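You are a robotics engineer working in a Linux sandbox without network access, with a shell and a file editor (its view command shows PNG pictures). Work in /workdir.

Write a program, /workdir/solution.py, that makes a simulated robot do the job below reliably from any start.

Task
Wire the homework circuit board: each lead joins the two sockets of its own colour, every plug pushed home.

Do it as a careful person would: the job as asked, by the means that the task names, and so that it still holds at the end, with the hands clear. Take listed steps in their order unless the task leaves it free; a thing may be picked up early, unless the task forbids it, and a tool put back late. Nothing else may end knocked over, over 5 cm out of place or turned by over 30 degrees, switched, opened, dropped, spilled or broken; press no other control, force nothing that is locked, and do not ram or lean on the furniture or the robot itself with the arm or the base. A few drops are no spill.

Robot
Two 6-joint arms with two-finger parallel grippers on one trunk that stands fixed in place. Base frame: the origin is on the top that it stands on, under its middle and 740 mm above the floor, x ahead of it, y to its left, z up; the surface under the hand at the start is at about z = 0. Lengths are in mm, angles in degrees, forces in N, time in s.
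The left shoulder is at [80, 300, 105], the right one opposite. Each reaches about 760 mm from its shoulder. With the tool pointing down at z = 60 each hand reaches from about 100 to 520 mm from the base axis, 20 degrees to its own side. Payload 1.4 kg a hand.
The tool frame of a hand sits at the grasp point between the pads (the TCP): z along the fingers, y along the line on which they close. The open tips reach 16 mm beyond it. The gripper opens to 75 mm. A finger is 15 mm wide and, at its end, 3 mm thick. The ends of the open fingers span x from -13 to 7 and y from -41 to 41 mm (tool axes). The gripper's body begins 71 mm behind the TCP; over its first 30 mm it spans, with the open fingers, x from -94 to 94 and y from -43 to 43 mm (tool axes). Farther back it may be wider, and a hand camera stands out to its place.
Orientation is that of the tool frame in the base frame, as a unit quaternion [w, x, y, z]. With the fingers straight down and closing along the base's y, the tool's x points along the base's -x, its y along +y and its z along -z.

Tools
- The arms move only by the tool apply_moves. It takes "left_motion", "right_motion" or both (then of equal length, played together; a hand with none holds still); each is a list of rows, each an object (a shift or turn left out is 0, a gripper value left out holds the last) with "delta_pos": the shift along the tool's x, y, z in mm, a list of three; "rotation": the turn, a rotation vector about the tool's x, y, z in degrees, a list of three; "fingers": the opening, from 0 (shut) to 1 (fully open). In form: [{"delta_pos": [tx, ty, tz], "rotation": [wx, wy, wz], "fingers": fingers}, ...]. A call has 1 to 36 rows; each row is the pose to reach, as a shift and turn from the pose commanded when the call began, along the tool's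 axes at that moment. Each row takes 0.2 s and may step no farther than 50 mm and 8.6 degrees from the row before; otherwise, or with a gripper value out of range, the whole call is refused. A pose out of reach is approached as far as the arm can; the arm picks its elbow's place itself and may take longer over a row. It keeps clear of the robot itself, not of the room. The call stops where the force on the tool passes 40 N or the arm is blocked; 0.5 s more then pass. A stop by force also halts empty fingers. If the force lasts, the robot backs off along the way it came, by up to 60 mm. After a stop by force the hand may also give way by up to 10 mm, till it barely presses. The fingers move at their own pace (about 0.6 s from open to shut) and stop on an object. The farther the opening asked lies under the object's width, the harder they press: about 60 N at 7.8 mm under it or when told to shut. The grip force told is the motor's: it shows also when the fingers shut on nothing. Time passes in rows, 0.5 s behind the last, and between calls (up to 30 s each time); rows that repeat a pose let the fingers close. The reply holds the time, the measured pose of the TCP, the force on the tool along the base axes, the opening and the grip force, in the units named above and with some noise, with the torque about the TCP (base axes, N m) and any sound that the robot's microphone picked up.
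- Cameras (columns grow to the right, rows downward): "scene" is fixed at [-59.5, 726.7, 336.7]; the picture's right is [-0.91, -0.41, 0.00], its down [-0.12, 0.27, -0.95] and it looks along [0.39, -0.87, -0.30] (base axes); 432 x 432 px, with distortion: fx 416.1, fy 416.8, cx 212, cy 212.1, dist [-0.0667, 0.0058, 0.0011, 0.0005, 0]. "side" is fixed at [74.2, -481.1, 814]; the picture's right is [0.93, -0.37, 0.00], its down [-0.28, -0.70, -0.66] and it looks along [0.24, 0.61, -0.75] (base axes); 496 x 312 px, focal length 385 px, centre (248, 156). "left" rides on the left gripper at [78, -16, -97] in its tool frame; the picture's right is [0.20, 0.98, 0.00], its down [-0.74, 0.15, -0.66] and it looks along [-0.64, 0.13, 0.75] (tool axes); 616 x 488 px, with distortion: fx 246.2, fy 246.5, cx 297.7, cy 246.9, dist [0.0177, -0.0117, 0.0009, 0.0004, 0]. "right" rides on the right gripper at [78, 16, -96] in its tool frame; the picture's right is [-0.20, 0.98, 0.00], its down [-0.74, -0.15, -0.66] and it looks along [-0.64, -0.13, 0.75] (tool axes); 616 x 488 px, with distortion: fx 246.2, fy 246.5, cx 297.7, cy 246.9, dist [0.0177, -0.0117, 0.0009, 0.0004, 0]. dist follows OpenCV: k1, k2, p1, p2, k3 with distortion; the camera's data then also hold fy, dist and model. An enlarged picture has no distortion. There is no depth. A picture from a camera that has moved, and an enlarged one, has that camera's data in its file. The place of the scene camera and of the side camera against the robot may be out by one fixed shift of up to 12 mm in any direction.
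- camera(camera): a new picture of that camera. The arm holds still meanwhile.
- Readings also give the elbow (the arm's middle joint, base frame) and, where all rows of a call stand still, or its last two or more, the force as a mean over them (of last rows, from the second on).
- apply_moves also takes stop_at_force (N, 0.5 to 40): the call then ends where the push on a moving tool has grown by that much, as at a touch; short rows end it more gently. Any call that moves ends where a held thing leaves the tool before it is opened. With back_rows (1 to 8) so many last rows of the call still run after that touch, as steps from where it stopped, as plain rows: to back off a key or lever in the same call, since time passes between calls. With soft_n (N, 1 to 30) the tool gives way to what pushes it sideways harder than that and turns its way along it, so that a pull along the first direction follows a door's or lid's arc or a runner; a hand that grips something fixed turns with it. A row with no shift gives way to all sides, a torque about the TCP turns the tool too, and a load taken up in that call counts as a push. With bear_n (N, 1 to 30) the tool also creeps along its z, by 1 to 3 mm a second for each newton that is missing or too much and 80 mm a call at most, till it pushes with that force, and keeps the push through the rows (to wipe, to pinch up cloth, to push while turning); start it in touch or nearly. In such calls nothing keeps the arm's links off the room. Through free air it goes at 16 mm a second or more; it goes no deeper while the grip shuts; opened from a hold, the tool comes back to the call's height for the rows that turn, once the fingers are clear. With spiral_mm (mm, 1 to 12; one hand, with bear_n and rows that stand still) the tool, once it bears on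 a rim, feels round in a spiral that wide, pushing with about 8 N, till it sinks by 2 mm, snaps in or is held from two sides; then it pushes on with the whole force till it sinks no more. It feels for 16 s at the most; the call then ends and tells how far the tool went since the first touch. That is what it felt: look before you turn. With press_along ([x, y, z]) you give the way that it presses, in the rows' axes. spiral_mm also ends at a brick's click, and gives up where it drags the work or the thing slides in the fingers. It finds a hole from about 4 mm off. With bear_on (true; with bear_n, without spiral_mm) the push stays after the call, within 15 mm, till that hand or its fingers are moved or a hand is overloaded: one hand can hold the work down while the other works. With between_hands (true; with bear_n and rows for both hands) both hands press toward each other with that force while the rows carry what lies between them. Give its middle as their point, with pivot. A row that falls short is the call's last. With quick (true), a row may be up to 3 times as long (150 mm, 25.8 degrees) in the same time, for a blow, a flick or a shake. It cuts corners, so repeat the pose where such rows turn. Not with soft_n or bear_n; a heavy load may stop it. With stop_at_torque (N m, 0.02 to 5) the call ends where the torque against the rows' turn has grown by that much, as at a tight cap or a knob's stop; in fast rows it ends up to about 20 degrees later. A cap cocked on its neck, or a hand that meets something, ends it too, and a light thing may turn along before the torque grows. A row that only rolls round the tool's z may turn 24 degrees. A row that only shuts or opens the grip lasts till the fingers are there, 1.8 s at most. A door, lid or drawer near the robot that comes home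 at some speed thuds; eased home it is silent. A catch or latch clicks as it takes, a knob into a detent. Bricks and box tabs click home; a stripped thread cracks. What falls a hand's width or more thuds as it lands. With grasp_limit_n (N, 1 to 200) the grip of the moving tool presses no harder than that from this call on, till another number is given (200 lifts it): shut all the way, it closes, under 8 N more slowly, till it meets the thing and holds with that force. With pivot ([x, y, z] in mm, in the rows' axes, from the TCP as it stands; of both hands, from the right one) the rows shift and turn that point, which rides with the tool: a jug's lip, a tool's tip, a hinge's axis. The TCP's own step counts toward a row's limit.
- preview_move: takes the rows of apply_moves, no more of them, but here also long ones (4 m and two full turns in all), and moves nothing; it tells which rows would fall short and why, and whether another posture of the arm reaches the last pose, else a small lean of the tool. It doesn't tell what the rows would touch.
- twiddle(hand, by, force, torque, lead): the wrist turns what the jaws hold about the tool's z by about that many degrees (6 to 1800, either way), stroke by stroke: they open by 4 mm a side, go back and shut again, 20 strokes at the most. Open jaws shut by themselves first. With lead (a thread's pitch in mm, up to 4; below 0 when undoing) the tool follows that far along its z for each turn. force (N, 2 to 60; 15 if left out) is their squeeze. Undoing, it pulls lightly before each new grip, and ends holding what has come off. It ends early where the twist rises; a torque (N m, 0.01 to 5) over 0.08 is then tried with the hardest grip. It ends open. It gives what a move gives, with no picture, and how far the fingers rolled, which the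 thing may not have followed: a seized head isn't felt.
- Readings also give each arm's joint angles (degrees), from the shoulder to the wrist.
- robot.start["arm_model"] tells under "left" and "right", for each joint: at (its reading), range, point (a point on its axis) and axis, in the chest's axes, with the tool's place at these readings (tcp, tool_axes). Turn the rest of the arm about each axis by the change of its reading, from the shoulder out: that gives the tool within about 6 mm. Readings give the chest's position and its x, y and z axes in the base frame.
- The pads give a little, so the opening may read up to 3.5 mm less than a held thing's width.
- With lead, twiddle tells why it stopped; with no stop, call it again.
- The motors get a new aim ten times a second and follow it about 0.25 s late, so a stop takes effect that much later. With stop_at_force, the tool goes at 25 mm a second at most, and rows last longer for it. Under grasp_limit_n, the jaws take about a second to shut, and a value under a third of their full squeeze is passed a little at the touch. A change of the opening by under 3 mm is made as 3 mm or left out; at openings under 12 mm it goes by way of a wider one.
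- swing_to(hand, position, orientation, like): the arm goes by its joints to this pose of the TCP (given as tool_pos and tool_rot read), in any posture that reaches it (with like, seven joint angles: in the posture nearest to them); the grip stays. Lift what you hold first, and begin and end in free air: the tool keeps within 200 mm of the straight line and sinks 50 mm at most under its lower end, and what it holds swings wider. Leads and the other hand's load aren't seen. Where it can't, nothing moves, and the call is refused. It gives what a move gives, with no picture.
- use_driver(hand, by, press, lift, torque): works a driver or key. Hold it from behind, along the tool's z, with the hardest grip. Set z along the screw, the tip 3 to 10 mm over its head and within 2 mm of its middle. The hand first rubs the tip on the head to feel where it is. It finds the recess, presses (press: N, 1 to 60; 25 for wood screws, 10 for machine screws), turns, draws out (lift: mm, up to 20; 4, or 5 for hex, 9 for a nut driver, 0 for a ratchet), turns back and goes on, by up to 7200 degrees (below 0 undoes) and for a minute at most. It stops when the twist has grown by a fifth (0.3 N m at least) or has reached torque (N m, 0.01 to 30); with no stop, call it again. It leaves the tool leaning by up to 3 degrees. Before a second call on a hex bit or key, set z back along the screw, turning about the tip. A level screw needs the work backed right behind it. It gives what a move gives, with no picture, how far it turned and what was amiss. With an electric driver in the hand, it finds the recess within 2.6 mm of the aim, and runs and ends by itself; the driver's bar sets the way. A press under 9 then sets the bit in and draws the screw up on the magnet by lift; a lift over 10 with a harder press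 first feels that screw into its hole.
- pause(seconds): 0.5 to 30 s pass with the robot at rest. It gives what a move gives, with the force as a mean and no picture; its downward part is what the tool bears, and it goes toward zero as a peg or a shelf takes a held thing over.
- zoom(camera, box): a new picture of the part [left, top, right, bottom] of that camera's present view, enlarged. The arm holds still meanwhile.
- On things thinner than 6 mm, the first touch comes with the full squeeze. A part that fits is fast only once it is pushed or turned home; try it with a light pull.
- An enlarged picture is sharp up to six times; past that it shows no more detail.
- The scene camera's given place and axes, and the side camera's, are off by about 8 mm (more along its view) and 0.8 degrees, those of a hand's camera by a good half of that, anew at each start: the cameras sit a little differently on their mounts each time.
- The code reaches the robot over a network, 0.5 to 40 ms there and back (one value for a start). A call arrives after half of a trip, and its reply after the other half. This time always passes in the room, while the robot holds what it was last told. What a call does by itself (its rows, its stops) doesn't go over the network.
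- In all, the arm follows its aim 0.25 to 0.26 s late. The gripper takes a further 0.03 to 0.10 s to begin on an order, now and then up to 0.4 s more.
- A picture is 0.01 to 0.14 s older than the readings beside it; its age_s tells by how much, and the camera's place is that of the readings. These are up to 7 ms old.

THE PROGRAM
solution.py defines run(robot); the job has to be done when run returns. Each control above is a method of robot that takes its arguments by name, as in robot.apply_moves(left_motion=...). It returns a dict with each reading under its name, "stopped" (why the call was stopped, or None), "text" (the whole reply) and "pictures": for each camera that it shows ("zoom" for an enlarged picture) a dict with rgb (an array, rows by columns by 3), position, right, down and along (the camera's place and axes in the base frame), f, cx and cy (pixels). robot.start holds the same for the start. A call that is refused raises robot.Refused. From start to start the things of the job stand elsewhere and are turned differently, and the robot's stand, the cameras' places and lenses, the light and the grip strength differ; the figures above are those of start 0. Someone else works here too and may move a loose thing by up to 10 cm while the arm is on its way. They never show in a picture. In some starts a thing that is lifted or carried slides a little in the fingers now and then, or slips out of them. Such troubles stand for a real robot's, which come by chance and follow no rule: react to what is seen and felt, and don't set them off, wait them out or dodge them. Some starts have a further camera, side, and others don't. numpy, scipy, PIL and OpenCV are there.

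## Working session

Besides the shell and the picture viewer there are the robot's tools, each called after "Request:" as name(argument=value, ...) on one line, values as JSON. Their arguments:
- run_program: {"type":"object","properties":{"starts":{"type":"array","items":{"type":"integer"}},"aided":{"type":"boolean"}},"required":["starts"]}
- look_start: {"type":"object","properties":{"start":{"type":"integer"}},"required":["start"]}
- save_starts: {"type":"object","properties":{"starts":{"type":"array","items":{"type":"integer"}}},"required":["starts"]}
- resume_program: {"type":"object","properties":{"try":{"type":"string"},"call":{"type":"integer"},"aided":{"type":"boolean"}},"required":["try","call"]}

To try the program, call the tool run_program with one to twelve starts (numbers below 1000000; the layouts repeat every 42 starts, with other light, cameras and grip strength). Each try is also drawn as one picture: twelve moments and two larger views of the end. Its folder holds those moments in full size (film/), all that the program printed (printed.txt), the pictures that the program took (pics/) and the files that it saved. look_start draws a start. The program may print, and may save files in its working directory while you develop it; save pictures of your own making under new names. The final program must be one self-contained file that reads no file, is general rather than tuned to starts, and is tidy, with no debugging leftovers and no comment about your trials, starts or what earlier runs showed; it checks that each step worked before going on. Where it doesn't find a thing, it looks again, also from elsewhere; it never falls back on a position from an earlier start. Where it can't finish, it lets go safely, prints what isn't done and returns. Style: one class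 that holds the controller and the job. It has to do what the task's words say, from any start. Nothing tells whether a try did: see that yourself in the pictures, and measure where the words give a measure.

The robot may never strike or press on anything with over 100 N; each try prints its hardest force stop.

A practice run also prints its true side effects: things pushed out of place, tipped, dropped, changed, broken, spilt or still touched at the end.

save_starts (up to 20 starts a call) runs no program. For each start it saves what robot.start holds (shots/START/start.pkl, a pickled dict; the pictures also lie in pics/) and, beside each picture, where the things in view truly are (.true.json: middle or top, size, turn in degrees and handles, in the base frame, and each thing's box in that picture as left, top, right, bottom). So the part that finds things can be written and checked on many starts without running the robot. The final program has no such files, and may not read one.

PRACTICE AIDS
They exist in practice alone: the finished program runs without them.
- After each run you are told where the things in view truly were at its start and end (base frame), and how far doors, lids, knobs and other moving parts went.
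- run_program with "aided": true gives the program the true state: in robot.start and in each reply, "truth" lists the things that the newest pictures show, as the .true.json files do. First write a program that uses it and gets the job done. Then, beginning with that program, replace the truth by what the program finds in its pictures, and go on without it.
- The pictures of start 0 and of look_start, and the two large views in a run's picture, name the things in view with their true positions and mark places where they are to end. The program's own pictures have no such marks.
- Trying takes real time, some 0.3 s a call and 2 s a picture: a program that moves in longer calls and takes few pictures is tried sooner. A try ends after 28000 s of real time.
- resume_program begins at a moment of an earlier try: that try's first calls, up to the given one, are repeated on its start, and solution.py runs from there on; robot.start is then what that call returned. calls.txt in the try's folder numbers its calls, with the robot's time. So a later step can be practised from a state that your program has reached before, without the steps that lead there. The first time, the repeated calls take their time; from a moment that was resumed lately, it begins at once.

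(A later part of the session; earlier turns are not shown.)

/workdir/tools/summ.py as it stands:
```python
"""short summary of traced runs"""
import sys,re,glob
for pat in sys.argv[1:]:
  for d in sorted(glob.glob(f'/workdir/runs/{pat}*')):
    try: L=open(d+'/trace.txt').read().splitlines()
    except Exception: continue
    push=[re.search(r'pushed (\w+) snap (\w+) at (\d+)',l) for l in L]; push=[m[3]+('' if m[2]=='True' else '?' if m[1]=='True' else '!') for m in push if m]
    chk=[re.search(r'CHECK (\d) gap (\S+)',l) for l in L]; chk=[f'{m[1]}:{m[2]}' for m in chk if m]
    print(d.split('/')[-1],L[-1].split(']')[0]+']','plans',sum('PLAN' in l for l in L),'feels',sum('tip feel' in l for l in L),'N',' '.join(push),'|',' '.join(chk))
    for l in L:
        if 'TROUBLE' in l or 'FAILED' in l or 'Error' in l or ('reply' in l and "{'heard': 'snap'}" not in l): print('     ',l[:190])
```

Request:
run_program(starts=[64,65,66,67,69,70,71,44,46,48,49,50], aided=true)

```text
start 64: the program ran to its end; ended at 906 s after 568 calls; force stops 0; side effects: none; picture: runs/028_start64/film.png
truly, at the start (base frame, mm): yellow test lead middle [203.0, 133.0, 5.0]; yellow banana plug middle [150.0, 252.0, 6.0], turned 10.0 degrees; yellow banana plug middle [190.0, 259.0, 6.0], turned 11.0 degrees; blue test lead middle [245.0, 86.0, 4.0]; blue banana plug middle [223.0, 212.0, 6.0], turned 0.0 degrees; blue banana plug middle [263.0, 212.0, 6.0], turned 0.0 degrees; red test lead middle [278.0, -160.0, 5.0]; red banana plug middle [163.0, -186.0, 6.0], turned 94.0 degrees; red banana plug middle [161.0, -146.0, 6.0], turned 93.0 degrees; black test lead middle [365.0, 133.0, 3.0]; black banana plug middle [305.0, 238.0, 6.0], turned 22.0 degrees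; black banana plug middle [342.0, 253.0, 6.0], turned 22.0 degrees; homework circuit board middle [445.0, 163.0, 63.0], turned -86.0 degrees; yellow fish t-shirt middle [426.0, 628.0, 32.0], its own corners (two of the hem, then the upper outer ends) [[408.0, 619.0, 21.0], [429.0, 613.0, 1.0], [445.0, 688.0, 1.0], [450.0, 523.0, 8.0]], the middle of its top edge [488.0, 624.0, 1.0], 19% lying open
truly, at the end (base frame, mm): yellow test lead middle [285.0, 197.0, 26.0]; yellow banana plug middle [376.0, 302.0, 45.0], turned 93.0 degrees; yellow banana plug middle [387.0, 98.0, 45.0], turned 94.0 degrees; blue test lead middle [274.0, 154.0, 19.0]; blue banana plug middle [378.0, 262.0, 45.0], turned 93.0 degrees; blue banana plug middle [390.0, 57.0, 45.0], turned 93.0 degrees; red test lead middle [308.0, 136.0, 30.0]; red banana plug middle [380.0, 221.0, 45.0], turned -87.0 degrees; red banana plug middle [385.0, 139.0, 45.0], turned 93.0 degrees; black test lead middle [280.0, 84.0, 20.0]; black banana plug middle [392.0, 16.0, 45.0], turned -87.0 degrees; black banana plug middle [383.0, 180.0, 45.0], turned -87.0 degrees; yellow fish t-shirt middle [426.0, 628.0, 32.0], its own corners (two of the hem, then the upper outer ends) [[408.0, 619.0, 21.0], [429.0, 613.0, 1.0], [445.0, 688.0, 1.0], [450.0, 523.0, 8.0]], the middle of its top edge [488.0, 624.0, 1.0], 19% lying open; homework circuit board middle [444.0, 163.0, 62.0], turned -87.0 degrees
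seated [0, 1, 2, 3, 4, 5, 6, 7] calls 568 real 1421 s

start 65: the program ran to its end; ended at 1033 s after 622 calls; force stops 0; side effects: none; picture: runs/028_start65/film.png
truly, at the start (base frame, mm): yellow test lead middle [218.0, -15.0, 6.0]; yellow banana plug middle [203.0, 112.0, 6.0], turned 0.0 degrees; yellow banana plug middle [243.0, 112.0, 6.0], turned 0.0 degrees; blue test lead middle [287.0, -14.0, 5.0]; blue banana plug middle [271.0, 112.0, 6.0], turned 0.0 degrees; blue banana plug middle [311.0, 112.0, 6.0], turned 0.0 degrees; red test lead middle [358.0, -309.0, 5.0]; red banana plug middle [240.0, -309.0, 6.0], turned 81.0 degrees; red banana plug middle [247.0, -269.0, 6.0], turned 80.0 degrees; black test lead middle [359.0, -33.0, 3.0]; black banana plug middle [341.0, 85.0, 6.0], turned 2.0 degrees; black banana plug middle [382.0, 86.0, 6.0], turned 2.0 degrees; homework circuit board middle [461.0, 68.0, 62.0], turned -89.0 degrees; yellow fish t-shirt middle [476.0, 528.0, 32.0], its own corners (two of the hem, then the upper outer ends) [[458.0, 519.0, 21.0], [479.0, 513.0, 1.0], [495.0, 588.0, 1.0], [500.0, 423.0, 8.0]], the middle of its top edge [538.0, 524.0, 1.0], 19% lying open
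truly, at the end (base frame, mm): yellow test lead middle [314.0, 88.0, 29.0]; yellow banana plug middle [421.0, 3.0, 45.0], turned -85.0 degrees; yellow banana plug middle [401.0, 207.0, 45.0], turned -83.0 degrees; blue test lead middle [306.0, 54.0, 24.0]; blue banana plug middle [404.0, 166.0, 45.0], turned -84.0 degrees; blue banana plug middle [425.0, -38.0, 45.0], turned -85.0 degrees; red test lead middle [305.0, 59.0, 27.0]; red banana plug middle [417.0, 44.0, 45.0], turned 96.0 degrees; red banana plug middle [409.0, 125.0, 45.0], turned -84.0 degrees; black test lead middle [386.0, -13.0, 30.0]; black banana plug middle [413.0, 84.0, 45.0], turned -83.0 degrees; black banana plug middle [429.0, -79.0, 45.0], turned -80.0 degrees; yellow fish t-shirt middle [476.0, 528.0, 32.0], its own corners (two of the hem, then the upper outer ends) [[458.0, 519.0, 21.0], [479.0, 513.0, 1.0], [495.0, 588.0, 1.0], [500.0, 423.0, 8.0]], the middle of its top edge [538.0, 524.0, 1.0], 19% lying open; homework circuit board middle [475.0, 70.0, 62.0], turned -84.0 degrees
seated [0, 1, 2, 3, 4, 5, 6, 7] calls 622 real 1699 s

start 66: the program ran to its end; ended at 840 s after 536 calls; force stops 0; side effects: none; picture: runs/028_start66/film.png
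truly, at the start (base frame, mm): yellow test lead middle [168.0, 85.0, 6.0]; yellow banana plug middle [153.0, 212.0, 6.0], turned 0.0 degrees; yellow banana plug middle [193.0, 212.0, 6.0], turned 0.0 degrees; blue test lead middle [237.0, 86.0, 4.0]; blue banana plug middle [221.0, 212.0, 6.0], turned 0.0 degrees; blue banana plug middle [263.0, 212.0, 6.0], turned 0.0 degrees; red test lead middle [341.0, -76.0, 5.0]; red banana plug middle [232.0, -120.0, 6.0], turned 102.0 degrees; red banana plug middle [224.0, -80.0, 6.0], turned 102.0 degrees; black test lead middle [300.0, 104.0, 4.0]; black banana plug middle [293.0, 223.0, 6.0], turned -3.0 degrees; black banana plug middle [333.0, 221.0, 6.0], turned -3.0 degrees; homework circuit board middle [416.0, 149.0, 62.0], turned -91.0 degrees; yellow fish t-shirt middle [426.0, 628.0, 32.0], its own corners (two of the hem, then the upper outer ends) [[408.0, 619.0, 21.0], [429.0, 613.0, 1.0], [445.0, 688.0, 1.0], [450.0, 523.0, 8.0]], the middle of its top edge [488.0, 624.0, 1.0], 19% lying open
truly, at the end (base frame, mm): yellow test lead middle [239.0, 190.0, 30.0]; yellow banana plug middle [358.0, 293.0, 45.0], turned -90.0 degrees; yellow banana plug middle [355.0, 88.0, 45.0], turned -91.0 degrees; blue test lead middle [246.0, 145.0, 22.0]; blue banana plug middle [357.0, 252.0, 45.0], turned -89.0 degrees; blue banana plug middle [355.0, 47.0, 45.0], turned 93.0 degrees; red test lead middle [283.0, 146.0, 21.0]; red banana plug middle [357.0, 211.0, 45.0], turned -92.0 degrees; red banana plug middle [356.0, 129.0, 45.0], turned -91.0 degrees; black test lead middle [266.0, 86.0, 21.0]; black banana plug middle [354.0, 6.0, 45.0], turned -90.0 degrees; black banana plug middle [355.0, 170.0,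 45.0], turned -90.0 degrees; yellow fish t-shirt middle [426.0, 628.0, 32.0], its own corners (two of the hem, then the upper outer ends) [[408.0, 619.0, 21.0], [429.0, 613.0, 1.0], [445.0, 688.0, 1.0], [450.0, 523.0, 8.0]], the middle of its top edge [488.0, 624.0, 1.0], 19% lying open; homework circuit board middle [416.0, 149.0, 62.0], turned -91.0 degrees
the red plug cannot be pushed in as it is held
seated [0, 1, 2, 3, 4, 5, 6, 7] calls 536 real 1247 s

start 67: the program ran to its end; ended at 916 s after 561 calls; force stops 0; side effects: none; picture: runs/028_start67/film.png
truly, at the start (base frame, mm): yellow test lead middle [168.0, 35.0, 6.0]; yellow banana plug middle [153.0, 162.0, 6.0], turned 0.0 degrees; yellow banana plug middle [193.0, 162.0, 6.0], turned 0.0 degrees; blue test lead middle [237.0, 36.0, 4.0]; blue banana plug middle [221.0, 162.0, 6.0], turned 0.0 degrees; blue banana plug middle [262.0, 162.0, 6.0], turned 0.0 degrees; red test lead middle [254.0, -244.0, 5.0]; red banana plug middle [137.0, -242.0, 6.0], turned 80.0 degrees; red banana plug middle [144.0, -203.0, 6.0], turned 80.0 degrees; black test lead middle [303.0, 44.0, 4.0]; black banana plug middle [290.0, 162.0, 6.0], turned 0.0 degrees; black banana plug middle [331.0, 162.0, 6.0], turned 0.0 degrees; homework circuit board middle [458.0, 49.0, 62.0], turned -107.0 degrees; yellow fish t-shirt middle [426.0, 578.0, 32.0], its own corners (two of the hem, then the upper outer ends) [[408.0, 569.0, 21.0], [429.0, 563.0, 1.0], [445.0, 638.0, 1.0], [450.0, 473.0, 8.0]], the middle of its top edge [488.0, 574.0, 1.0], 19% lying open
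truly, at the end (base frame, mm): yellow test lead middle [317.0, 129.0, 38.0]; yellow banana plug middle [382.0, 9.0, 45.0], turned -107.0 degrees; yellow banana plug middle [443.0, 204.0, 45.0], turned -107.0 degrees; blue test lead middle [301.0, 91.0, 29.0]; blue banana plug middle [369.0, -30.0, 45.0], turned -107.0 degrees; blue banana plug middle [431.0, 165.0, 45.0], turned -107.0 degrees; red test lead middle [305.0, 107.0, 20.0]; red banana plug middle [395.0, 47.0, 45.0], turned 73.0 degrees; red banana plug middle [419.0, 126.0, 45.0], turned -107.0 degrees; black test lead middle [295.0, 33.0, 27.0]; black banana plug middle [358.0, -70.0, 45.0], turned -107.0 degrees; black banana plug middle [407.0, 87.0, 45.0], turned -107.0 degrees; yellow fish t-shirt middle [426.0, 578.0, 32.0], its own corners (two of the hem, then the upper outer ends) [[408.0, 569.0, 21.0], [429.0, 563.0, 1.0], [445.0, 638.0, 1.0], [450.0, 473.0, 8.0]], the middle of its top edge [488.0, 574.0, 1.0], 19% lying open; homework circuit board middle [458.0, 49.0, 62.0], turned -107.0 degrees
the blue plug cannot be pushed in as it is held
seated [0, 1, 2, 3, 4, 5, 6, 7] calls 561 real 1369 s

start 69: the program ran to its end; ended at 906 s after 592 calls; force stops 0; side effects: none; picture: runs/028_start69/film.png
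truly, at the start (base frame, mm): yellow test lead middle [174.0, 194.0, 6.0]; yellow banana plug middle [215.0, 315.0, 6.0], turned -25.0 degrees; yellow banana plug middle [251.0, 298.0, 6.0], turned -25.0 degrees; blue test lead middle [285.0, 88.0, 4.0]; blue banana plug middle [267.0, 215.0, 6.0], turned -1.0 degrees; blue banana plug middle [309.0, 214.0, 6.0], turned -1.0 degrees; red test lead middle [334.0, -236.0, 5.0]; black test lead middle [351.0, 152.0, 5.0]; black banana plug middle [346.0, 272.0, 6.0], turned -5.0 degrees; black banana plug middle [386.0, 268.0, 6.0], turned -4.0 degrees; homework circuit board middle [467.0, 176.0, 62.0], turned -92.0 degrees; yellow fish t-shirt middle [476.0, 628.0, 32.0], its own corners (two of the hem, then the upper outer ends) [[458.0, 619.0, 21.0], [479.0, 613.0, 1.0], [495.0, 688.0, 1.0], [500.0, 523.0, 8.0]], the middle of its top edge [538.0, 624.0, 1.0], 19% lying open
truly, at the end (base frame, mm): yellow test lead middle [292.0, 213.0, 29.0]; yellow banana plug middle [412.0, 321.0, 45.0], turned -91.0 degrees; yellow banana plug middle [405.0, 116.0, 45.0], turned -92.0 degrees; blue test lead middle [301.0, 180.0, 30.0]; blue banana plug middle [404.0, 76.0, 45.0], turned -91.0 degrees; blue banana plug middle [410.0, 280.0, 45.0], turned 88.0 degrees; red test lead middle [396.0, 198.0, 42.0]; red banana plug middle [409.0, 239.0, 45.0], turned -90.0 degrees; red banana plug middle [407.0, 157.0, 45.0], turned -92.0 degrees; black test lead middle [332.0, 80.0, 25.0]; black banana plug middle [408.0, 198.0, 45.0], turned 91.0 degrees; black banana plug middle [402.0, 34.0, 45.0], turned -92.0 degrees; homework circuit board middle [467.0, 176.0, 62.0], turned -92.0 degrees; yellow fish t-shirt middle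 [476.0, 628.0, 32.0], its own corners (two of the hem, then the upper outer ends) [[458.0, 619.0, 21.0], [479.0, 613.0, 1.0], [495.0, 688.0, 1.0], [500.0, 523.0, 8.0]], the middle of its top edge [538.0, 624.0, 1.0], 19% lying open
the fingers did not close on the black plug alone
the fingers did not close on the black plug alone
seated [0, 1, 2, 3, 4, 5, 6, 7] calls 592 real 1304 s

start 70: the program ran to its end; ended at 893 s after 566 calls; force stops 0; side effects: none; picture: runs/028_start70/film.png
truly, at the start (base frame, mm): yellow test lead middle [167.0, 85.0, 6.0]; yellow banana plug middle [153.0, 212.0, 6.0], turned 0.0 degrees; yellow banana plug middle [193.0, 212.0, 6.0], turned 0.0 degrees; blue test lead middle [302.0, 167.0, 3.0]; blue banana plug middle [259.0, 287.0, 6.0], turned 12.0 degrees; blue banana plug middle [298.0, 295.0, 6.0], turned 12.0 degrees; red test lead middle [262.0, -222.0, 5.0]; red banana plug middle [146.0, -206.0, 6.0], turned 73.0 degrees; red banana plug middle [158.0, -167.0, 6.0], turned 73.0 degrees; black test lead middle [284.0, 79.0, 4.0]; black banana plug middle [290.0, 197.0, 6.0], turned -7.0 degrees; black banana plug middle [332.0, 191.0, 6.0], turned -6.0 degrees; homework circuit board middle [467.0, 117.0, 62.0], turned -93.0 degrees; yellow fish t-shirt middle [426.0, 628.0, 32.0], its own corners (two of the hem, then the upper outer ends) [[408.0, 619.0, 21.0], [429.0, 613.0, 1.0], [445.0, 688.0, 1.0], [450.0, 523.0, 8.0]], the middle of its top edge [488.0, 624.0, 1.0], 19% lying open
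truly, at the end (base frame, mm): yellow test lead middle [292.0, 162.0, 28.0]; yellow banana plug middle [415.0, 263.0, 45.0], turned -93.0 degrees; yellow banana plug middle [404.0, 59.0, 45.0], turned -93.0 degrees; blue test lead middle [318.0, 123.0, 25.0]; blue banana plug middle [401.0, 18.0, 45.0], turned 86.0 degrees; blue banana plug middle [412.0, 222.0, 45.0], turned 83.0 degrees; red test lead middle [350.0, 196.0, 30.0]; red banana plug middle [410.0, 181.0, 45.0], turned -93.0 degrees; red banana plug middle [406.0, 100.0, 45.0], turned -93.0 degrees; black test lead middle [307.0, 66.0, 27.0]; black banana plug middle [399.0, -23.0, 45.0], turned -93.0 degrees; black banana plug middle [408.0, 140.0, 45.0], turned -54.0 degrees; yellow fish t-shirt middle [426.0, 628.0, 32.0], its own corners (two of the hem, then the upper outer ends) [[408.0, 619.0, 21.0], [429.0, 613.0, 1.0], [445.0, 688.0, 1.0], [450.0, 523.0, 8.0]], the middle of its top edge [488.0, 624.0, 1.0], 19% lying open; homework circuit board middle [467.0, 117.0, 62.0], turned -93.0 degrees
seated [0, 1, 2, 3, 4, 5, 6, 7] calls 566 real 1454 s

start 71: the program ran to its end; ended at 857 s after 543 calls; force stops 0; side effects: none; picture: runs/028_start71/film.png
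truly, at the start (base frame, mm): yellow test lead middle [180.0, 125.0, 6.0]; yellow banana plug middle [152.0, 252.0, 6.0], turned 1.0 degrees; yellow banana plug middle [193.0, 252.0, 6.0], turned 2.0 degrees; blue test lead middle [220.0, 169.0, 6.0]; blue banana plug middle [243.0, 295.0, 6.0], turned -21.0 degrees; blue banana plug middle [282.0, 280.0, 6.0], turned -20.0 degrees; red test lead middle [297.0, -194.0, 5.0]; red banana plug middle [181.0, -182.0, 6.0], turned 75.0 degrees; red banana plug middle [191.0, -143.0, 6.0], turned 75.0 degrees; black test lead middle [302.0, 94.0, 3.0]; black banana plug middle [289.0, 212.0, 6.0], turned 0.0 degrees; black banana plug middle [330.0, 212.0, 6.0], turned 0.0 degrees; homework circuit board middle [423.0, 100.0, 62.0], turned -84.0 degrees; yellow fish t-shirt middle [426.0, 628.0, 32.0], its own corners (two of the hem, then the upper outer ends) [[408.0, 619.0, 21.0], [429.0, 613.0, 1.0], [445.0, 688.0, 1.0], [450.0, 523.0, 8.0]], the middle of its top edge [488.0, 624.0, 1.0], 19% lying open
truly, at the end (base frame, mm): yellow test lead middle [245.0, 110.0, 27.0]; yellow banana plug middle [348.0, 236.0, 45.0], turned -84.0 degrees; yellow banana plug middle [370.0, 33.0, 45.0], turned -84.0 degrees; blue test lead middle [265.0, 86.0, 29.0]; blue banana plug middle [374.0, -8.0, 45.0], turned -84.0 degrees; blue banana plug middle [352.0, 196.0, 45.0], turned -83.0 degrees; red test lead middle [261.0, 84.0, 20.0]; red banana plug middle [366.0, 73.0, 45.0], turned 97.0 degrees; red banana plug middle [357.0, 155.0, 45.0], turned -84.0 degrees; black test lead middle [276.0, 23.0, 27.0]; black banana plug middle [379.0, -49.0, 45.0], turned -83.0 degrees; black banana plug middle [361.0, 114.0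, 45.0], turned 49.0 degrees; yellow fish t-shirt middle [426.0, 628.0, 32.0], its own corners (two of the hem, then the upper outer ends) [[408.0, 619.0, 21.0], [429.0, 613.0, 1.0], [445.0, 688.0, 1.0], [450.0, 523.0, 8.0]], the middle of its top edge [488.0, 624.0, 1.0], 19% lying open; homework circuit board middle [423.0, 100.0, 62.0], turned -84.0 degrees
seated [0, 1, 2, 3, 4, 5, 6, 7] calls 543 real 1305 s

start 44: the program ran to its end; ended at 1545 s after 836 calls; force stops 0; side effects: none; picture: runs/028_start44/film.png
truly, at the start (base frame, mm): yellow test lead middle [167.0, 85.0, 6.0]; yellow banana plug middle [153.0, 212.0, 6.0], turned 0.0 degrees; yellow banana plug middle [193.0, 212.0, 6.0], turned 0.0 degrees; blue test lead middle [237.0, 86.0, 4.0]; blue banana plug middle [221.0, 212.0, 6.0], turned 0.0 degrees; blue banana plug middle [263.0, 212.0, 6.0], turned 0.0 degrees; red test lead middle [252.0, -237.0, 5.0]; red banana plug middle [155.0, -170.0, 6.0], turned 66.0 degrees; black test lead middle [286.0, 155.0, 7.0]; black banana plug middle [303.0, 273.0, 6.0], turned -15.0 degrees; black banana plug middle [342.0, 262.0, 6.0], turned -15.0 degrees; homework circuit board middle [448.0, 159.0, 62.0], turned -84.0 degrees; yellow fish t-shirt middle [426.0, 628.0, 32.0], its own corners (two of the hem, then the upper outer ends) [[408.0, 619.0, 21.0], [429.0, 613.0, 1.0], [445.0, 688.0, 1.0], [450.0, 523.0, 8.0]], the middle of its top edge [488.0, 624.0, 1.0], 19% lying open
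truly, at the end (base frame, mm): yellow test lead middle [328.0, -207.0, 18.0]; yellow banana plug middle [310.0, -398.0, -53.0], turned -106.0 degrees; yellow banana plug middle [386.0, 3.0, 45.0], turned -69.0 degrees; blue test lead middle [260.0, 22.0, 27.0]; blue banana plug middle [328.0, 157.0, 45.0], turned -65.0 degrees; blue banana plug middle [400.0, -35.0, 45.0], turned -69.0 degrees; red test lead middle [256.0, 35.0, 25.0]; red banana plug middle [372.0, 42.0, 45.0], turned 111.0 degrees; red banana plug middle [343.0, 119.0, 45.0], turned -69.0 degrees; black test lead middle [299.0, -29.0, 25.0]; black banana plug middle [416.0, -73.0, 45.0], turned -69.0 degrees; black banana plug middle [358.0, 80.0, 45.0], turned -68.0 degrees; homework circuit board middle [421.0, 82.0, 62.0], turned -69.0 degrees; yellow fish t-shirt middle [426.0, 628.0, 32.0], its own corners (two of the hem, then the upper outer ends) [[408.0, 619.0, 21.0], [429.0, 613.0, 1.0], [445.0, 688.0, 1.0], [450.0, 523.0, 8.0]], the middle of its top edge [488.0, 624.0, 1.0], 19% lying open
the fingers did not close on the yellow plug alone
no loose yellow plug is to be seen
no loose yellow plug is to be seen
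no loose yellow plug is to be seen
no loose yellow plug is to be seen
no loose yellow plug is to be seen
no loose yellow plug is to be seen
no loose yellow plug is to be seen
no loose yellow plug is to be seen
no loose yellow plug is to be seen
no loose yellow plug is to be seen
no loose yellow plug is to be seen
seated [1, 2, 3, 4, 5, 6, 7] calls 836 real 1794 s

start 46: the program ran to its end; ended at 945 s after 609 calls; force stops 0; side effects: none; picture: runs/028_start46/film.png
truly, at the start (base frame, mm): yellow test lead middle [217.0, 159.0, 7.0]; yellow banana plug middle [159.0, 274.0, 6.0], turned 18.0 degrees; yellow banana plug middle [198.0, 286.0, 6.0], turned 18.0 degrees; blue test lead middle [247.0, 80.0, 6.0]; blue banana plug middle [214.0, 204.0, 6.0], turned 4.0 degrees; blue banana plug middle [255.0, 207.0, 6.0], turned 4.0 degrees; red test lead middle [290.0, -210.0, 5.0]; red banana plug middle [174.0, -197.0, 6.0], turned 74.0 degrees; red banana plug middle [185.0, -158.0, 6.0], turned 74.0 degrees; black test lead middle [285.0, 81.0, 3.0]; black banana plug middle [295.0, 201.0, 6.0], turned -13.0 degrees; black banana plug middle [334.0, 191.0, 6.0], turned -13.0 degrees; homework circuit board middle [446.0, 170.0, 62.0], turned -79.0 degrees; yellow fish t-shirt middle [426.0, 628.0, 32.0], its own corners (two of the hem, then the upper outer ends) [[408.0, 619.0, 21.0], [429.0, 613.0, 1.0], [445.0, 688.0, 1.0], [450.0, 523.0, 8.0]], the middle of its top edge [488.0, 624.0, 1.0], 19% lying open; notions tray middle [200.0, -190.0, -200.0], turned 0.0 degrees
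truly, at the end (base frame, mm): yellow test lead middle [293.0, 171.0, 36.0]; yellow banana plug middle [361.0, 299.0, 45.0], turned 101.0 degrees; yellow banana plug middle [399.0, 98.0, 45.0], turned -79.0 degrees; blue test lead middle [294.0, 133.0, 30.0]; blue banana plug middle [406.0, 58.0, 45.0], turned -79.0 degrees; blue banana plug middle [368.0, 259.0, 45.0], turned -78.0 degrees; red test lead middle [311.0, 113.0, 38.0]; red banana plug middle [391.0, 138.0, 45.0], turned -79.0 degrees; red banana plug middle [376.0, 219.0, 45.0], turned -79.0 degrees; black test lead middle [292.0, 98.0, 19.0]; black banana plug middle [383.0, 179.0, 45.0], turned -77.0 degrees; black banana plug middle [414.0, 18.0, 45.0], turned 98.0 degrees; yellow fish t-shirt middle [426.0, 628.0, 32.0], its own corners (two of the hem, then the upper outer ends) [[408.0, 619.0, 21.0], [429.0, 613.0, 1.0], [445.0, 688.0, 1.0], [450.0, 523.0, 8.0]], the middle of its top edge [488.0, 624.0, 1.0], 19% lying open; homework circuit board middle [446.0, 170.0, 62.0], turned -79.0 degrees
the right hand was stopped in row 4 (right hand): the held thing left the tool; the commanded pose is now the measured one
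no free way for the right hand to [205. 275.  61.]
no free way for the right hand to [205. 274.  61.]
the yellow plug cannot be pushed in as it is held
seated [0, 1, 2, 3, 4, 5, 6, 7] calls 609 real 1531 s

start 48: the program ran to its end; ended at 1171 s after 725 calls; force stops 0; side effects: none; picture: runs/028_start48/film.png
truly, at the start (base frame, mm): yellow test lead middle [170.0, 65.0, 6.0]; yellow banana plug middle [147.0, 191.0, 6.0], turned 4.0 degrees; yellow banana plug middle [187.0, 193.0, 6.0], turned 3.0 degrees; blue test lead middle [237.0, 36.0, 5.0]; blue banana plug middle [221.0, 162.0, 6.0], turned 0.0 degrees; blue banana plug middle [261.0, 162.0, 6.0], turned 0.0 degrees; red test lead middle [320.0, -223.0, 5.0]; red banana plug middle [209.0, -263.0, 6.0], turned 101.0 degrees; red banana plug middle [202.0, -223.0, 6.0], turned 100.0 degrees; black test lead middle [318.0, 58.0, 3.0]; black banana plug middle [295.0, 175.0, 6.0], turned 4.0 degrees; black banana plug middle [336.0, 178.0, 6.0], turned 4.0 degrees; homework circuit board middle [438.0, 116.0, 62.0], turned -98.0 degrees; yellow fish t-shirt middle [426.0, 578.0, 32.0], its own corners (two of the hem, then the upper outer ends) [[408.0, 569.0, 21.0], [429.0, 563.0, 1.0], [445.0, 638.0, 1.0], [450.0, 473.0, 8.0]], the middle of its top edge [488.0, 574.0, 1.0], 19% lying open
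truly, at the end (base frame, mm): yellow test lead middle [268.0, 173.0, 29.0]; yellow banana plug middle [398.0, 266.0, 45.0], turned -97.0 degrees; yellow banana plug middle [371.0, 63.0, 45.0], turned -98.0 degrees; blue test lead middle [278.0, 136.0, 30.0]; blue banana plug middle [365.0, 23.0, 45.0], turned -97.0 degrees; blue banana plug middle [392.0, 226.0, 45.0], turned -96.0 degrees; red test lead middle [293.0, 138.0, 24.0]; red banana plug middle [376.0, 104.0, 45.0], turned -101.0 degrees; red banana plug middle [388.0, 185.0, 45.0], turned -98.0 degrees; black test lead middle [260.0, 69.0, 31.0]; black banana plug middle [382.0, 144.0, 45.0], turned -98.0 degrees; black banana plug middle [360.0, -18.0, 45.0], turned -98.0 degrees; yellow fish t-shirt middle [426.0, 578.0, 32.0], its own corners (two of the hem, then the upper outer ends) [[408.0, 569.0, 21.0], [429.0, 563.0, 1.0], [445.0, 638.0, 1.0], [450.0, 473.0, 8.0]], the middle of its top edge [488.0, 574.0, 1.0], 19% lying open; homework circuit board middle [439.0, 116.0, 62.0], turned -98.0 degrees
the red plug is not where it was seen
the red plug is not where it was seen
the red plug is not where it was seen
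the red plug did not go into its socket
the red plug cannot be pushed in as it is held
the red plug cannot be pushed in as it is held
seated [0, 1, 2, 3, 4, 5, 6, 7] calls 725 real 1796 s

start 49: the program ran to its end; ended at 853 s after 536 calls; force stops 0; side effects: none; picture: runs/028_start49/film.png
truly, at the start (base frame, mm): yellow test lead middle [175.0, 85.0, 5.0]; yellow banana plug middle [153.0, 212.0, 6.0], turned 0.0 degrees; yellow banana plug middle [195.0, 212.0, 6.0], turned 0.0 degrees; blue test lead middle [250.0, 86.0, 4.0]; blue banana plug middle [223.0, 212.0, 6.0], turned 0.0 degrees; blue banana plug middle [264.0, 212.0, 6.0], turned 2.0 degrees; red test lead middle [254.0, -242.0, 5.0]; red banana plug middle [145.0, -199.0, 6.0], turned 59.0 degrees; red banana plug middle [166.0, -164.0, 6.0], turned 59.0 degrees; black test lead middle [293.0, 116.0, 4.0]; black banana plug middle [303.0, 236.0, 6.0], turned -14.0 degrees; black banana plug middle [342.0, 226.0, 6.0], turned -13.0 degrees; homework circuit board middle [458.0, 98.0, 62.0], turned -97.0 degrees; yellow fish t-shirt middle [426.0, 628.0, 32.0], its own corners (two of the hem, then the upper outer ends) [[408.0, 619.0, 21.0], [429.0, 613.0, 1.0], [445.0, 688.0, 1.0], [450.0, 523.0, 8.0]], the middle of its top edge [488.0, 624.0, 1.0], 19% lying open
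truly, at the end (base frame, mm): yellow test lead middle [287.0, 151.0, 27.0]; yellow banana plug middle [415.0, 247.0, 45.0], turned -96.0 degrees; yellow banana plug middle [392.0, 43.0, 45.0], turned -96.0 degrees; blue test lead middle [299.0, 78.0, 23.0]; blue banana plug middle [411.0, 206.0, 45.0], turned 83.0 degrees; blue banana plug middle [387.0, 3.0, 45.0], turned -97.0 degrees; red test lead middle [331.0, 128.0, 32.0]; red banana plug middle [406.0, 165.0, 45.0], turned -97.0 degrees; red banana plug middle [396.0, 84.0, 45.0], turned -97.0 degrees; black test lead middle [302.0, 53.0, 24.0]; black banana plug middle [382.0, -38.0, 45.0], turned -96.0 degrees; black banana plug middle [401.0, 125.0, 45.0], turned -96.0 degrees; yellow fish t-shirt middle [426.0, 628.0, 32.0], its own corners (two of the hem, then the upper outer ends) [[408.0, 619.0, 21.0], [429.0, 613.0, 1.0], [445.0, 688.0, 1.0], [450.0, 523.0, 8.0]], the middle of its top edge [488.0, 624.0, 1.0], 19% lying open; homework circuit board middle [458.0, 97.0, 62.0], turned -97.0 degrees
seated [0, 1, 2, 3, 4, 5, 6, 7] calls 536 real 1261 s

start 50: the program ran to its end; ended at 847 s after 541 calls; force stops 1, the hardest at 40 N; side effects: none; picture: runs/028_start50/film.png
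truly, at the start (base frame, mm): yellow test lead middle [159.0, 102.0, 6.0]; yellow banana plug middle [152.0, 230.0, 6.0], turned -3.0 degrees; yellow banana plug middle [192.0, 227.0, 6.0], turned -3.0 degrees; blue test lead middle [299.0, 167.0, 3.0]; blue banana plug middle [253.0, 286.0, 6.0], turned 12.0 degrees; blue banana plug middle [292.0, 294.0, 6.0], turned 12.0 degrees; red test lead middle [314.0, -188.0, 5.0]; red banana plug middle [197.0, -182.0, 6.0], turned 78.0 degrees; red banana plug middle [205.0, -142.0, 6.0], turned 78.0 degrees; black test lead middle [305.0, 63.0, 4.0]; black banana plug middle [302.0, 181.0, 6.0], turned -2.0 degrees; black banana plug middle [343.0, 179.0, 6.0], turned -1.0 degrees; homework circuit board middle [438.0, 159.0, 62.0], turned -86.0 degrees; yellow fish t-shirt middle [426.0, 628.0, 32.0], its own corners (two of the hem, then the upper outer ends) [[408.0, 619.0, 21.0], [429.0, 613.0, 1.0], [445.0, 688.0, 1.0], [450.0, 523.0, 8.0]], the middle of its top edge [488.0, 624.0, 1.0], 19% lying open
truly, at the end (base frame, mm): yellow test lead middle [260.0, 185.0, 28.0]; yellow banana plug middle [369.0, 299.0, 45.0], turned -86.0 degrees; yellow banana plug middle [382.0, 94.0, 45.0], turned -86.0 degrees; blue test lead middle [307.0, 122.0, 22.0]; blue banana plug middle [384.0, 53.0, 45.0], turned 92.0 degrees; blue banana plug middle [372.0, 258.0, 45.0], turned -86.0 degrees; red test lead middle [312.0, 141.0, 23.0]; red banana plug middle [374.0, 217.0, 45.0], turned -86.0 degrees; red banana plug middle [379.0, 135.0, 45.0], turned 94.0 degrees; black test lead middle [277.0, 72.0, 22.0]; black banana plug middle [377.0, 176.0, 45.0], turned -86.0 degrees; black banana plug middle [387.0, 12.0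, 45.0], turned -86.0 degrees; yellow fish t-shirt middle [426.0, 628.0, 32.0], its own corners (two of the hem, then the upper outer ends) [[408.0, 619.0, 21.0], [429.0, 613.0, 1.0], [445.0, 688.0, 1.0], [450.0, 523.0, 8.0]], the middle of its top edge [488.0, 624.0, 1.0], 19% lying open; homework circuit board middle [438.0, 159.0, 62.0], turned -87.0 degrees
the fingers did not close on the black plug alone
seated [0, 1, 2, 3, 4, 5, 6, 7] calls 541 real 1250 s
```

```bash
cd /workdir && python3 tools/summ.py 028 | cut -c1-200 | uniq -f3; grep CHECK runs/028_start44/trace.txt | cut -c1-110
```

```text
028_start44 [835 1543s] plans 9 feels 13 N 13 9 13 9 13 13 13 | 3:-0.8 7:-1.0 2:-0.8 4:-0.8 6:0.2 1:-0.8 5:-0.8
      [485 750s] TROUBLE the fingers did not close on the yellow plug alone
      [496 772s]     reply None {'heard': 'thud'}
      [519 823s] TROUBLE no loose yellow plug is to be seen
      [675 1178s]     reply None {'right hand out of reach, approached as far as the arm can': 'row 1 (row 1: joint 4 at its end (1 is at the shoulder); short by 9.0 mm and 0.0 degrees)'}
      [705 1249s] TROUBLE no loose yellow plug is to be seen
028_start46 [608 940s] plans 14 feels 13 N 13 17 13 13 13 13 13 9 | 7:-1.0 3:-0.8 4:-0.2 2:-0.8 6:-0.8 1:-0.5 5:-0.5 0:-0.8 0:-0.8 1:-0.8 2:-0.5 3:-0.8 4:-0.8 5:-0.8 6:-0.8 7:-1.0
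      [105 165s]     reply stopped in row 4 (right hand): the held thing left the tool; the commanded pose is now the measured one {}
      [105 165s] TROUBLE the right hand was stopped in row 4 (right hand): the held thing left the tool; the commanded pose is now the measured one
      [419 682s] TROUBLE no free way for the right hand to [205. 275.  61.]
      [427 692s] TROUBLE no free way for the right hand to [205. 274.  61.]
      [537 844s] TROUBLE the yellow plug cannot be pushed in as it is held
028_start48 [724 1167s] plans 18 feels 21 N 9 9 13 13 13 13 9 13 | 7:-0.8 3:-0.8 2:-0.5 6:-1.0 1:0.8 5:-0.8 0:0.0 4:-0.8 0:-0.2 1:0.8 2:-0.8 3:-0.8 4:-1.0 5:-0.5 6:-0.5 7:-0.5
      [275 433s] TROUBLE the red plug is not where it was seen
      [581 954s] TROUBLE the red plug did not go into its socket
      [618 1009s] TROUBLE the red plug cannot be pushed in as it is held
028_start49 [535 849s] plans 10 feels 12 N 17 13 13 9 13 17 13 13 | 3:-0.5 7:-0.8 2:-0.5 4:-0.2 6:-0.5 1:-0.5 5:-0.5 0:-0.5 0:-0.5 1:-0.5 2:-0.5 3:-0.2 4:-0.5 5:-0.5 6:-0.5 7:-0.5
028_start50 [540 842s] plans 12 feels 8 N 9 17 13 9 9 13 13 13 | 7:-0.8 3:-0.8 2:-0.8 4:0.0 6:-0.8 1:-1.0 5:-0.8 0:-0.8 0:-0.8 1:-0.8 2:-0.8 3:-0.8 4:-0.2 5:-0.8 6:-0.8 7:-0.8
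      [53 80s]     reply stopped in row 1 (left hand): the force on the tool passed its limit at 40 N (the readings are from after the stop); the commanded pose is now the measured one {}
      [55 82s] TROUBLE the fingers did not close on the black plug alone
028_start64 [567 902s] plans 11 feels 15 N 13 17 13 17 9 13 13 13 | 7:-1.0 3:-0.5 2:-0.8 4:-0.8 6:-0.8 1:-0.5 5:-0.8 0:-0.5 0:-0.8 1:-0.5 2:-0.8 3:-0.8 4:-0.5 5:-0.5 6:-0.5 7:-0.5
028_start65 [621 1028s] plans 11 feels 18 N 13 9 9 17 9 9 24? 24 9 | 3:-0.5 7:-1.0 2:-0.5 4:-0.8 6:-0.8 1:0.0 5:1.8 5:2.0 5:2.0 5:-0.8 0:-0.5 0:-0.5 1:0.2 2:-0.5 3:-0.5 4:-0.8 5:-0.8 6:-0.8 7:-0.8
028_start66 [535 834s] plans 11 feels 10 N 13 9 13 9 9 9 9 9 | 7:-0.8 3:0.5 4:-0.8 2:-0.5 6:-0.8 1:-0.2 5:-0.5 0:-0.5 0:-0.5 1:-0.5 2:-0.5 3:0.2 4:-0.8 5:-0.2 6:-0.2 7:-0.2
      [182 282s] TROUBLE the red plug cannot be pushed in as it is held
028_start67 [560 912s] plans 11 feels 22 N 13 13 9 9 13 13 9 9 | 7:-0.8 3:-0.5 2:-0.2 4:-0.5 6:0.5 1:-0.5 5:0.0 0:-0.5 0:-0.5 1:-0.5 2:-0.5 3:-0.5 4:-0.5 5:0.0 6:0.5 7:-0.5
      [352 575s] TROUBLE the blue plug cannot be pushed in as it is held
028_start69 [591 902s] plans 13 feels 11 N 9 9 9 13 9 9 17 9 | 7:-1.0 3:-0.5 4:-0.8 2:-0.8 6:-0.5 1:0.5 5:-0.8 0:-0.5 0:-0.5 1:0.5 2:-0.8 3:-0.8 4:-0.5 5:-1.0 6:-1.0 7:-1.2
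      [134 200s] TROUBLE the fingers did not close on the black plug alone
028_start70 [565 888s] plans 12 feels 11 N 17 13 9 13 13 13 9 13 | 3:-0.5 7:-0.8 2:-0.5 4:-0.8 6:0.8 1:-0.5 5:-0.2 0:-0.5 0:-0.5 1:-0.5 2:-0.5 3:-0.5 4:-0.5 5:-0.5 6:0.2 7:-0.5
028_start71 [542 852s] plans 11 feels 17 N 13 13 9 9 13 17 9 13 | 7:-1.0 3:-0.5 2:-0.8 4:-0.2 1:-0.8 6:-0.8 5:-0.8 0:-0.5 0:-0.8 1:-0.5 2:-0.8 3:-0.5 4:-0.5 5:-0.5 6:-0.5 7:-0.5
[88 132s] CHECK 3 gap -0.8 fit 212 rim 20 true gap 0.1 board [398.3 153.8] 6.0
[142 217s] CHECK 7 gap -1.0 fit 209 rim 21 true gap 1.2 board [398.3 153.8] 6.0
[236 353s] CHECK 2 gap -0.8 fit 195 rim 19 true gap -0.2 board [398.3 153.8] 6.0
[288 436s] CHECK 4 gap -0.8 fit 195 rim 18 true gap 0.4 board [398.3 153.8] 6.0
[346 532s] CHECK 6 gap 0.2 fit 197 rim 19 true gap 2.0 board [398.3 153.8] 6.0
[405 629s] CHECK 1 gap -0.8 fit 171 rim 20 true gap -0.4 board [398.3 153.8] 6.0
[461 719s] CHECK 5 gap -0.8 fit 191 rim 19 true gap 0.7 board [398.3 153.8] 6.0
```

View /workdir/runs/028_start44/film.png

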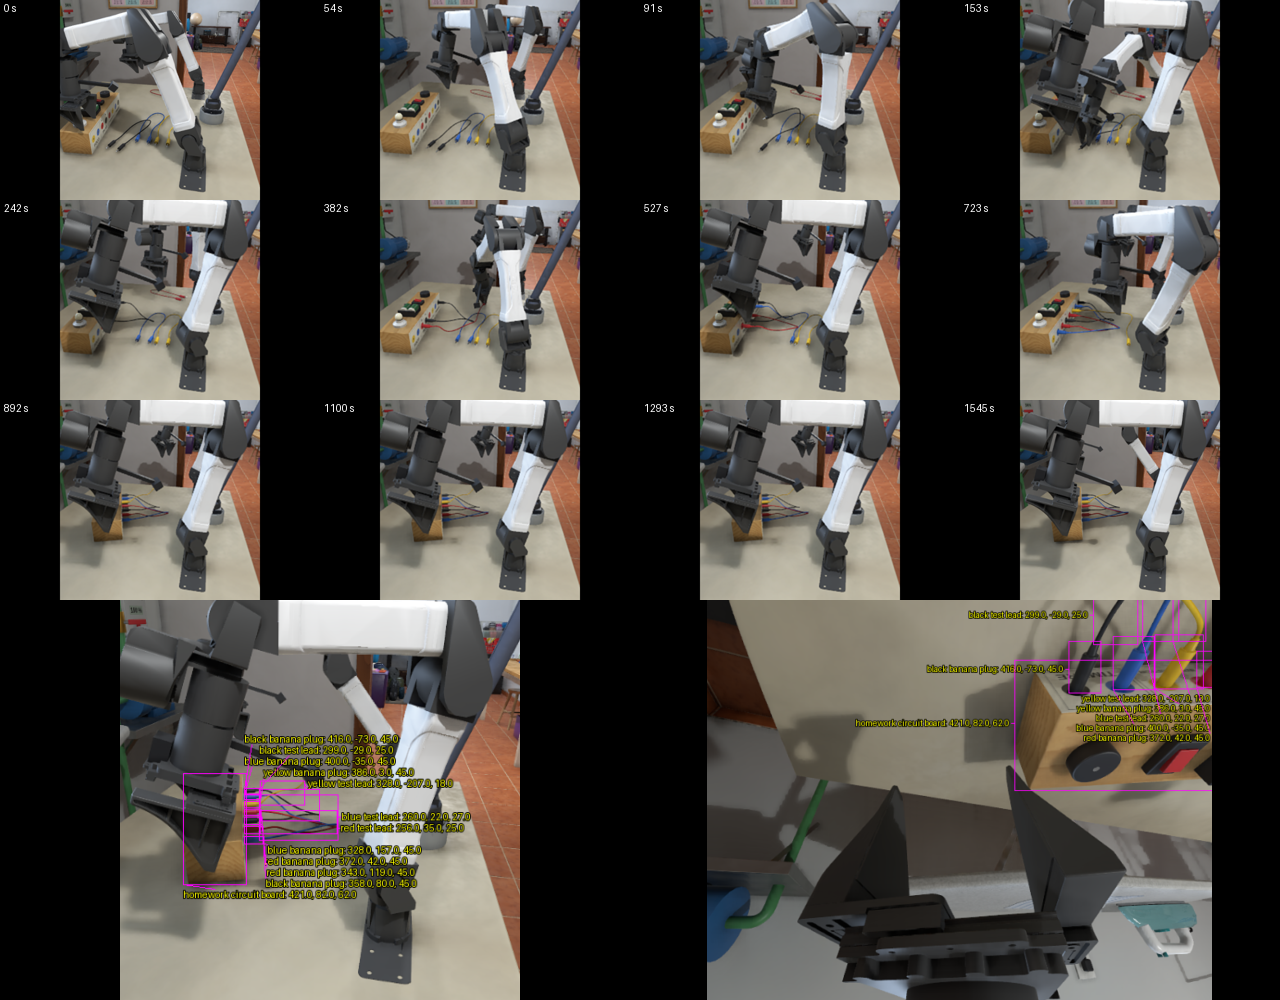

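```bash
cd /workdir && ls runs/028_start44 && awk -F'[][ ]' '$2>=455 && $2<=505' runs/028_start44/trace.txt | cut -c1-260
```

```text
calls.txt
film
film.png
pics
points.pkl
printed.txt
solution.py
trace.txt
views.pkl
[461 719s] CHECK 5 gap -0.8 fit 191 rim 19 true gap 0.7 board [398.3 153.8] 6.0
[461 719s] STEP seated [1, 2, 3, 4, 5, 6, 7]
[463 722s] survey left [179. 208. 149.] yellow(152,206,101|1.01)
[464 722s]   inspect yellow [152. 206.] -> [152.8 206.6   6.2] 100 score 1.24 sup 0.97 true [151.7 208.1   6. ] 100 tilt 90
[465 722s]   preview right [155. 195.  16.] 28 True
[465 722s] PLAN yellow [153. 207.] right flip 0.0 skew 0.0 roll 0.0 tilt 40.0 ahead 11.2 open 25.0 cost 5.5 land (array([283., 246.,  16.]), 52)
[469 736s]   inspect yellow [153. 207.] -> [151.1 219.6   7.3] 101 score 1.08 sup 1.00 true [151.7 208.1   6. ] 100 tilt 90
[471 737s]   low look [151.3 204.1  14. ] 101 edge 0.66
[474 740s]   touch right off [-2.1  3.3 -0.3] F [-1.3, -1.3, 0.1]
[478 743s]   touch right off [0.6 1.2 2.3] F [0.2, -1.6, -3.7]
[482 746s]   touch right off [-1.3 -1.3  0.8] F [-0.4, 0.6, -1.1]
[483 747s]   shut 0.0
[485 750s] TROUBLE the fingers did not close on the yellow plug alone
[487 751s] STEP seated [1, 2, 3, 4, 5, 6, 7]
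[491 760s] survey left [181. 196. 152.] 
[492 760s]   inspect yellow [152. 198.] -> None true [387.2  37.9  45. ] 16 tilt 89
[495 767s] survey left [265. 233. 147.] 
[496 772s]     reply None {'heard': 'thud'}
[497 772s] survey left [290.  32. 127.] 
[500 777s] survey left [199. 178. 148.] 
[503 784s] survey right [228. -90. 149.] 
```

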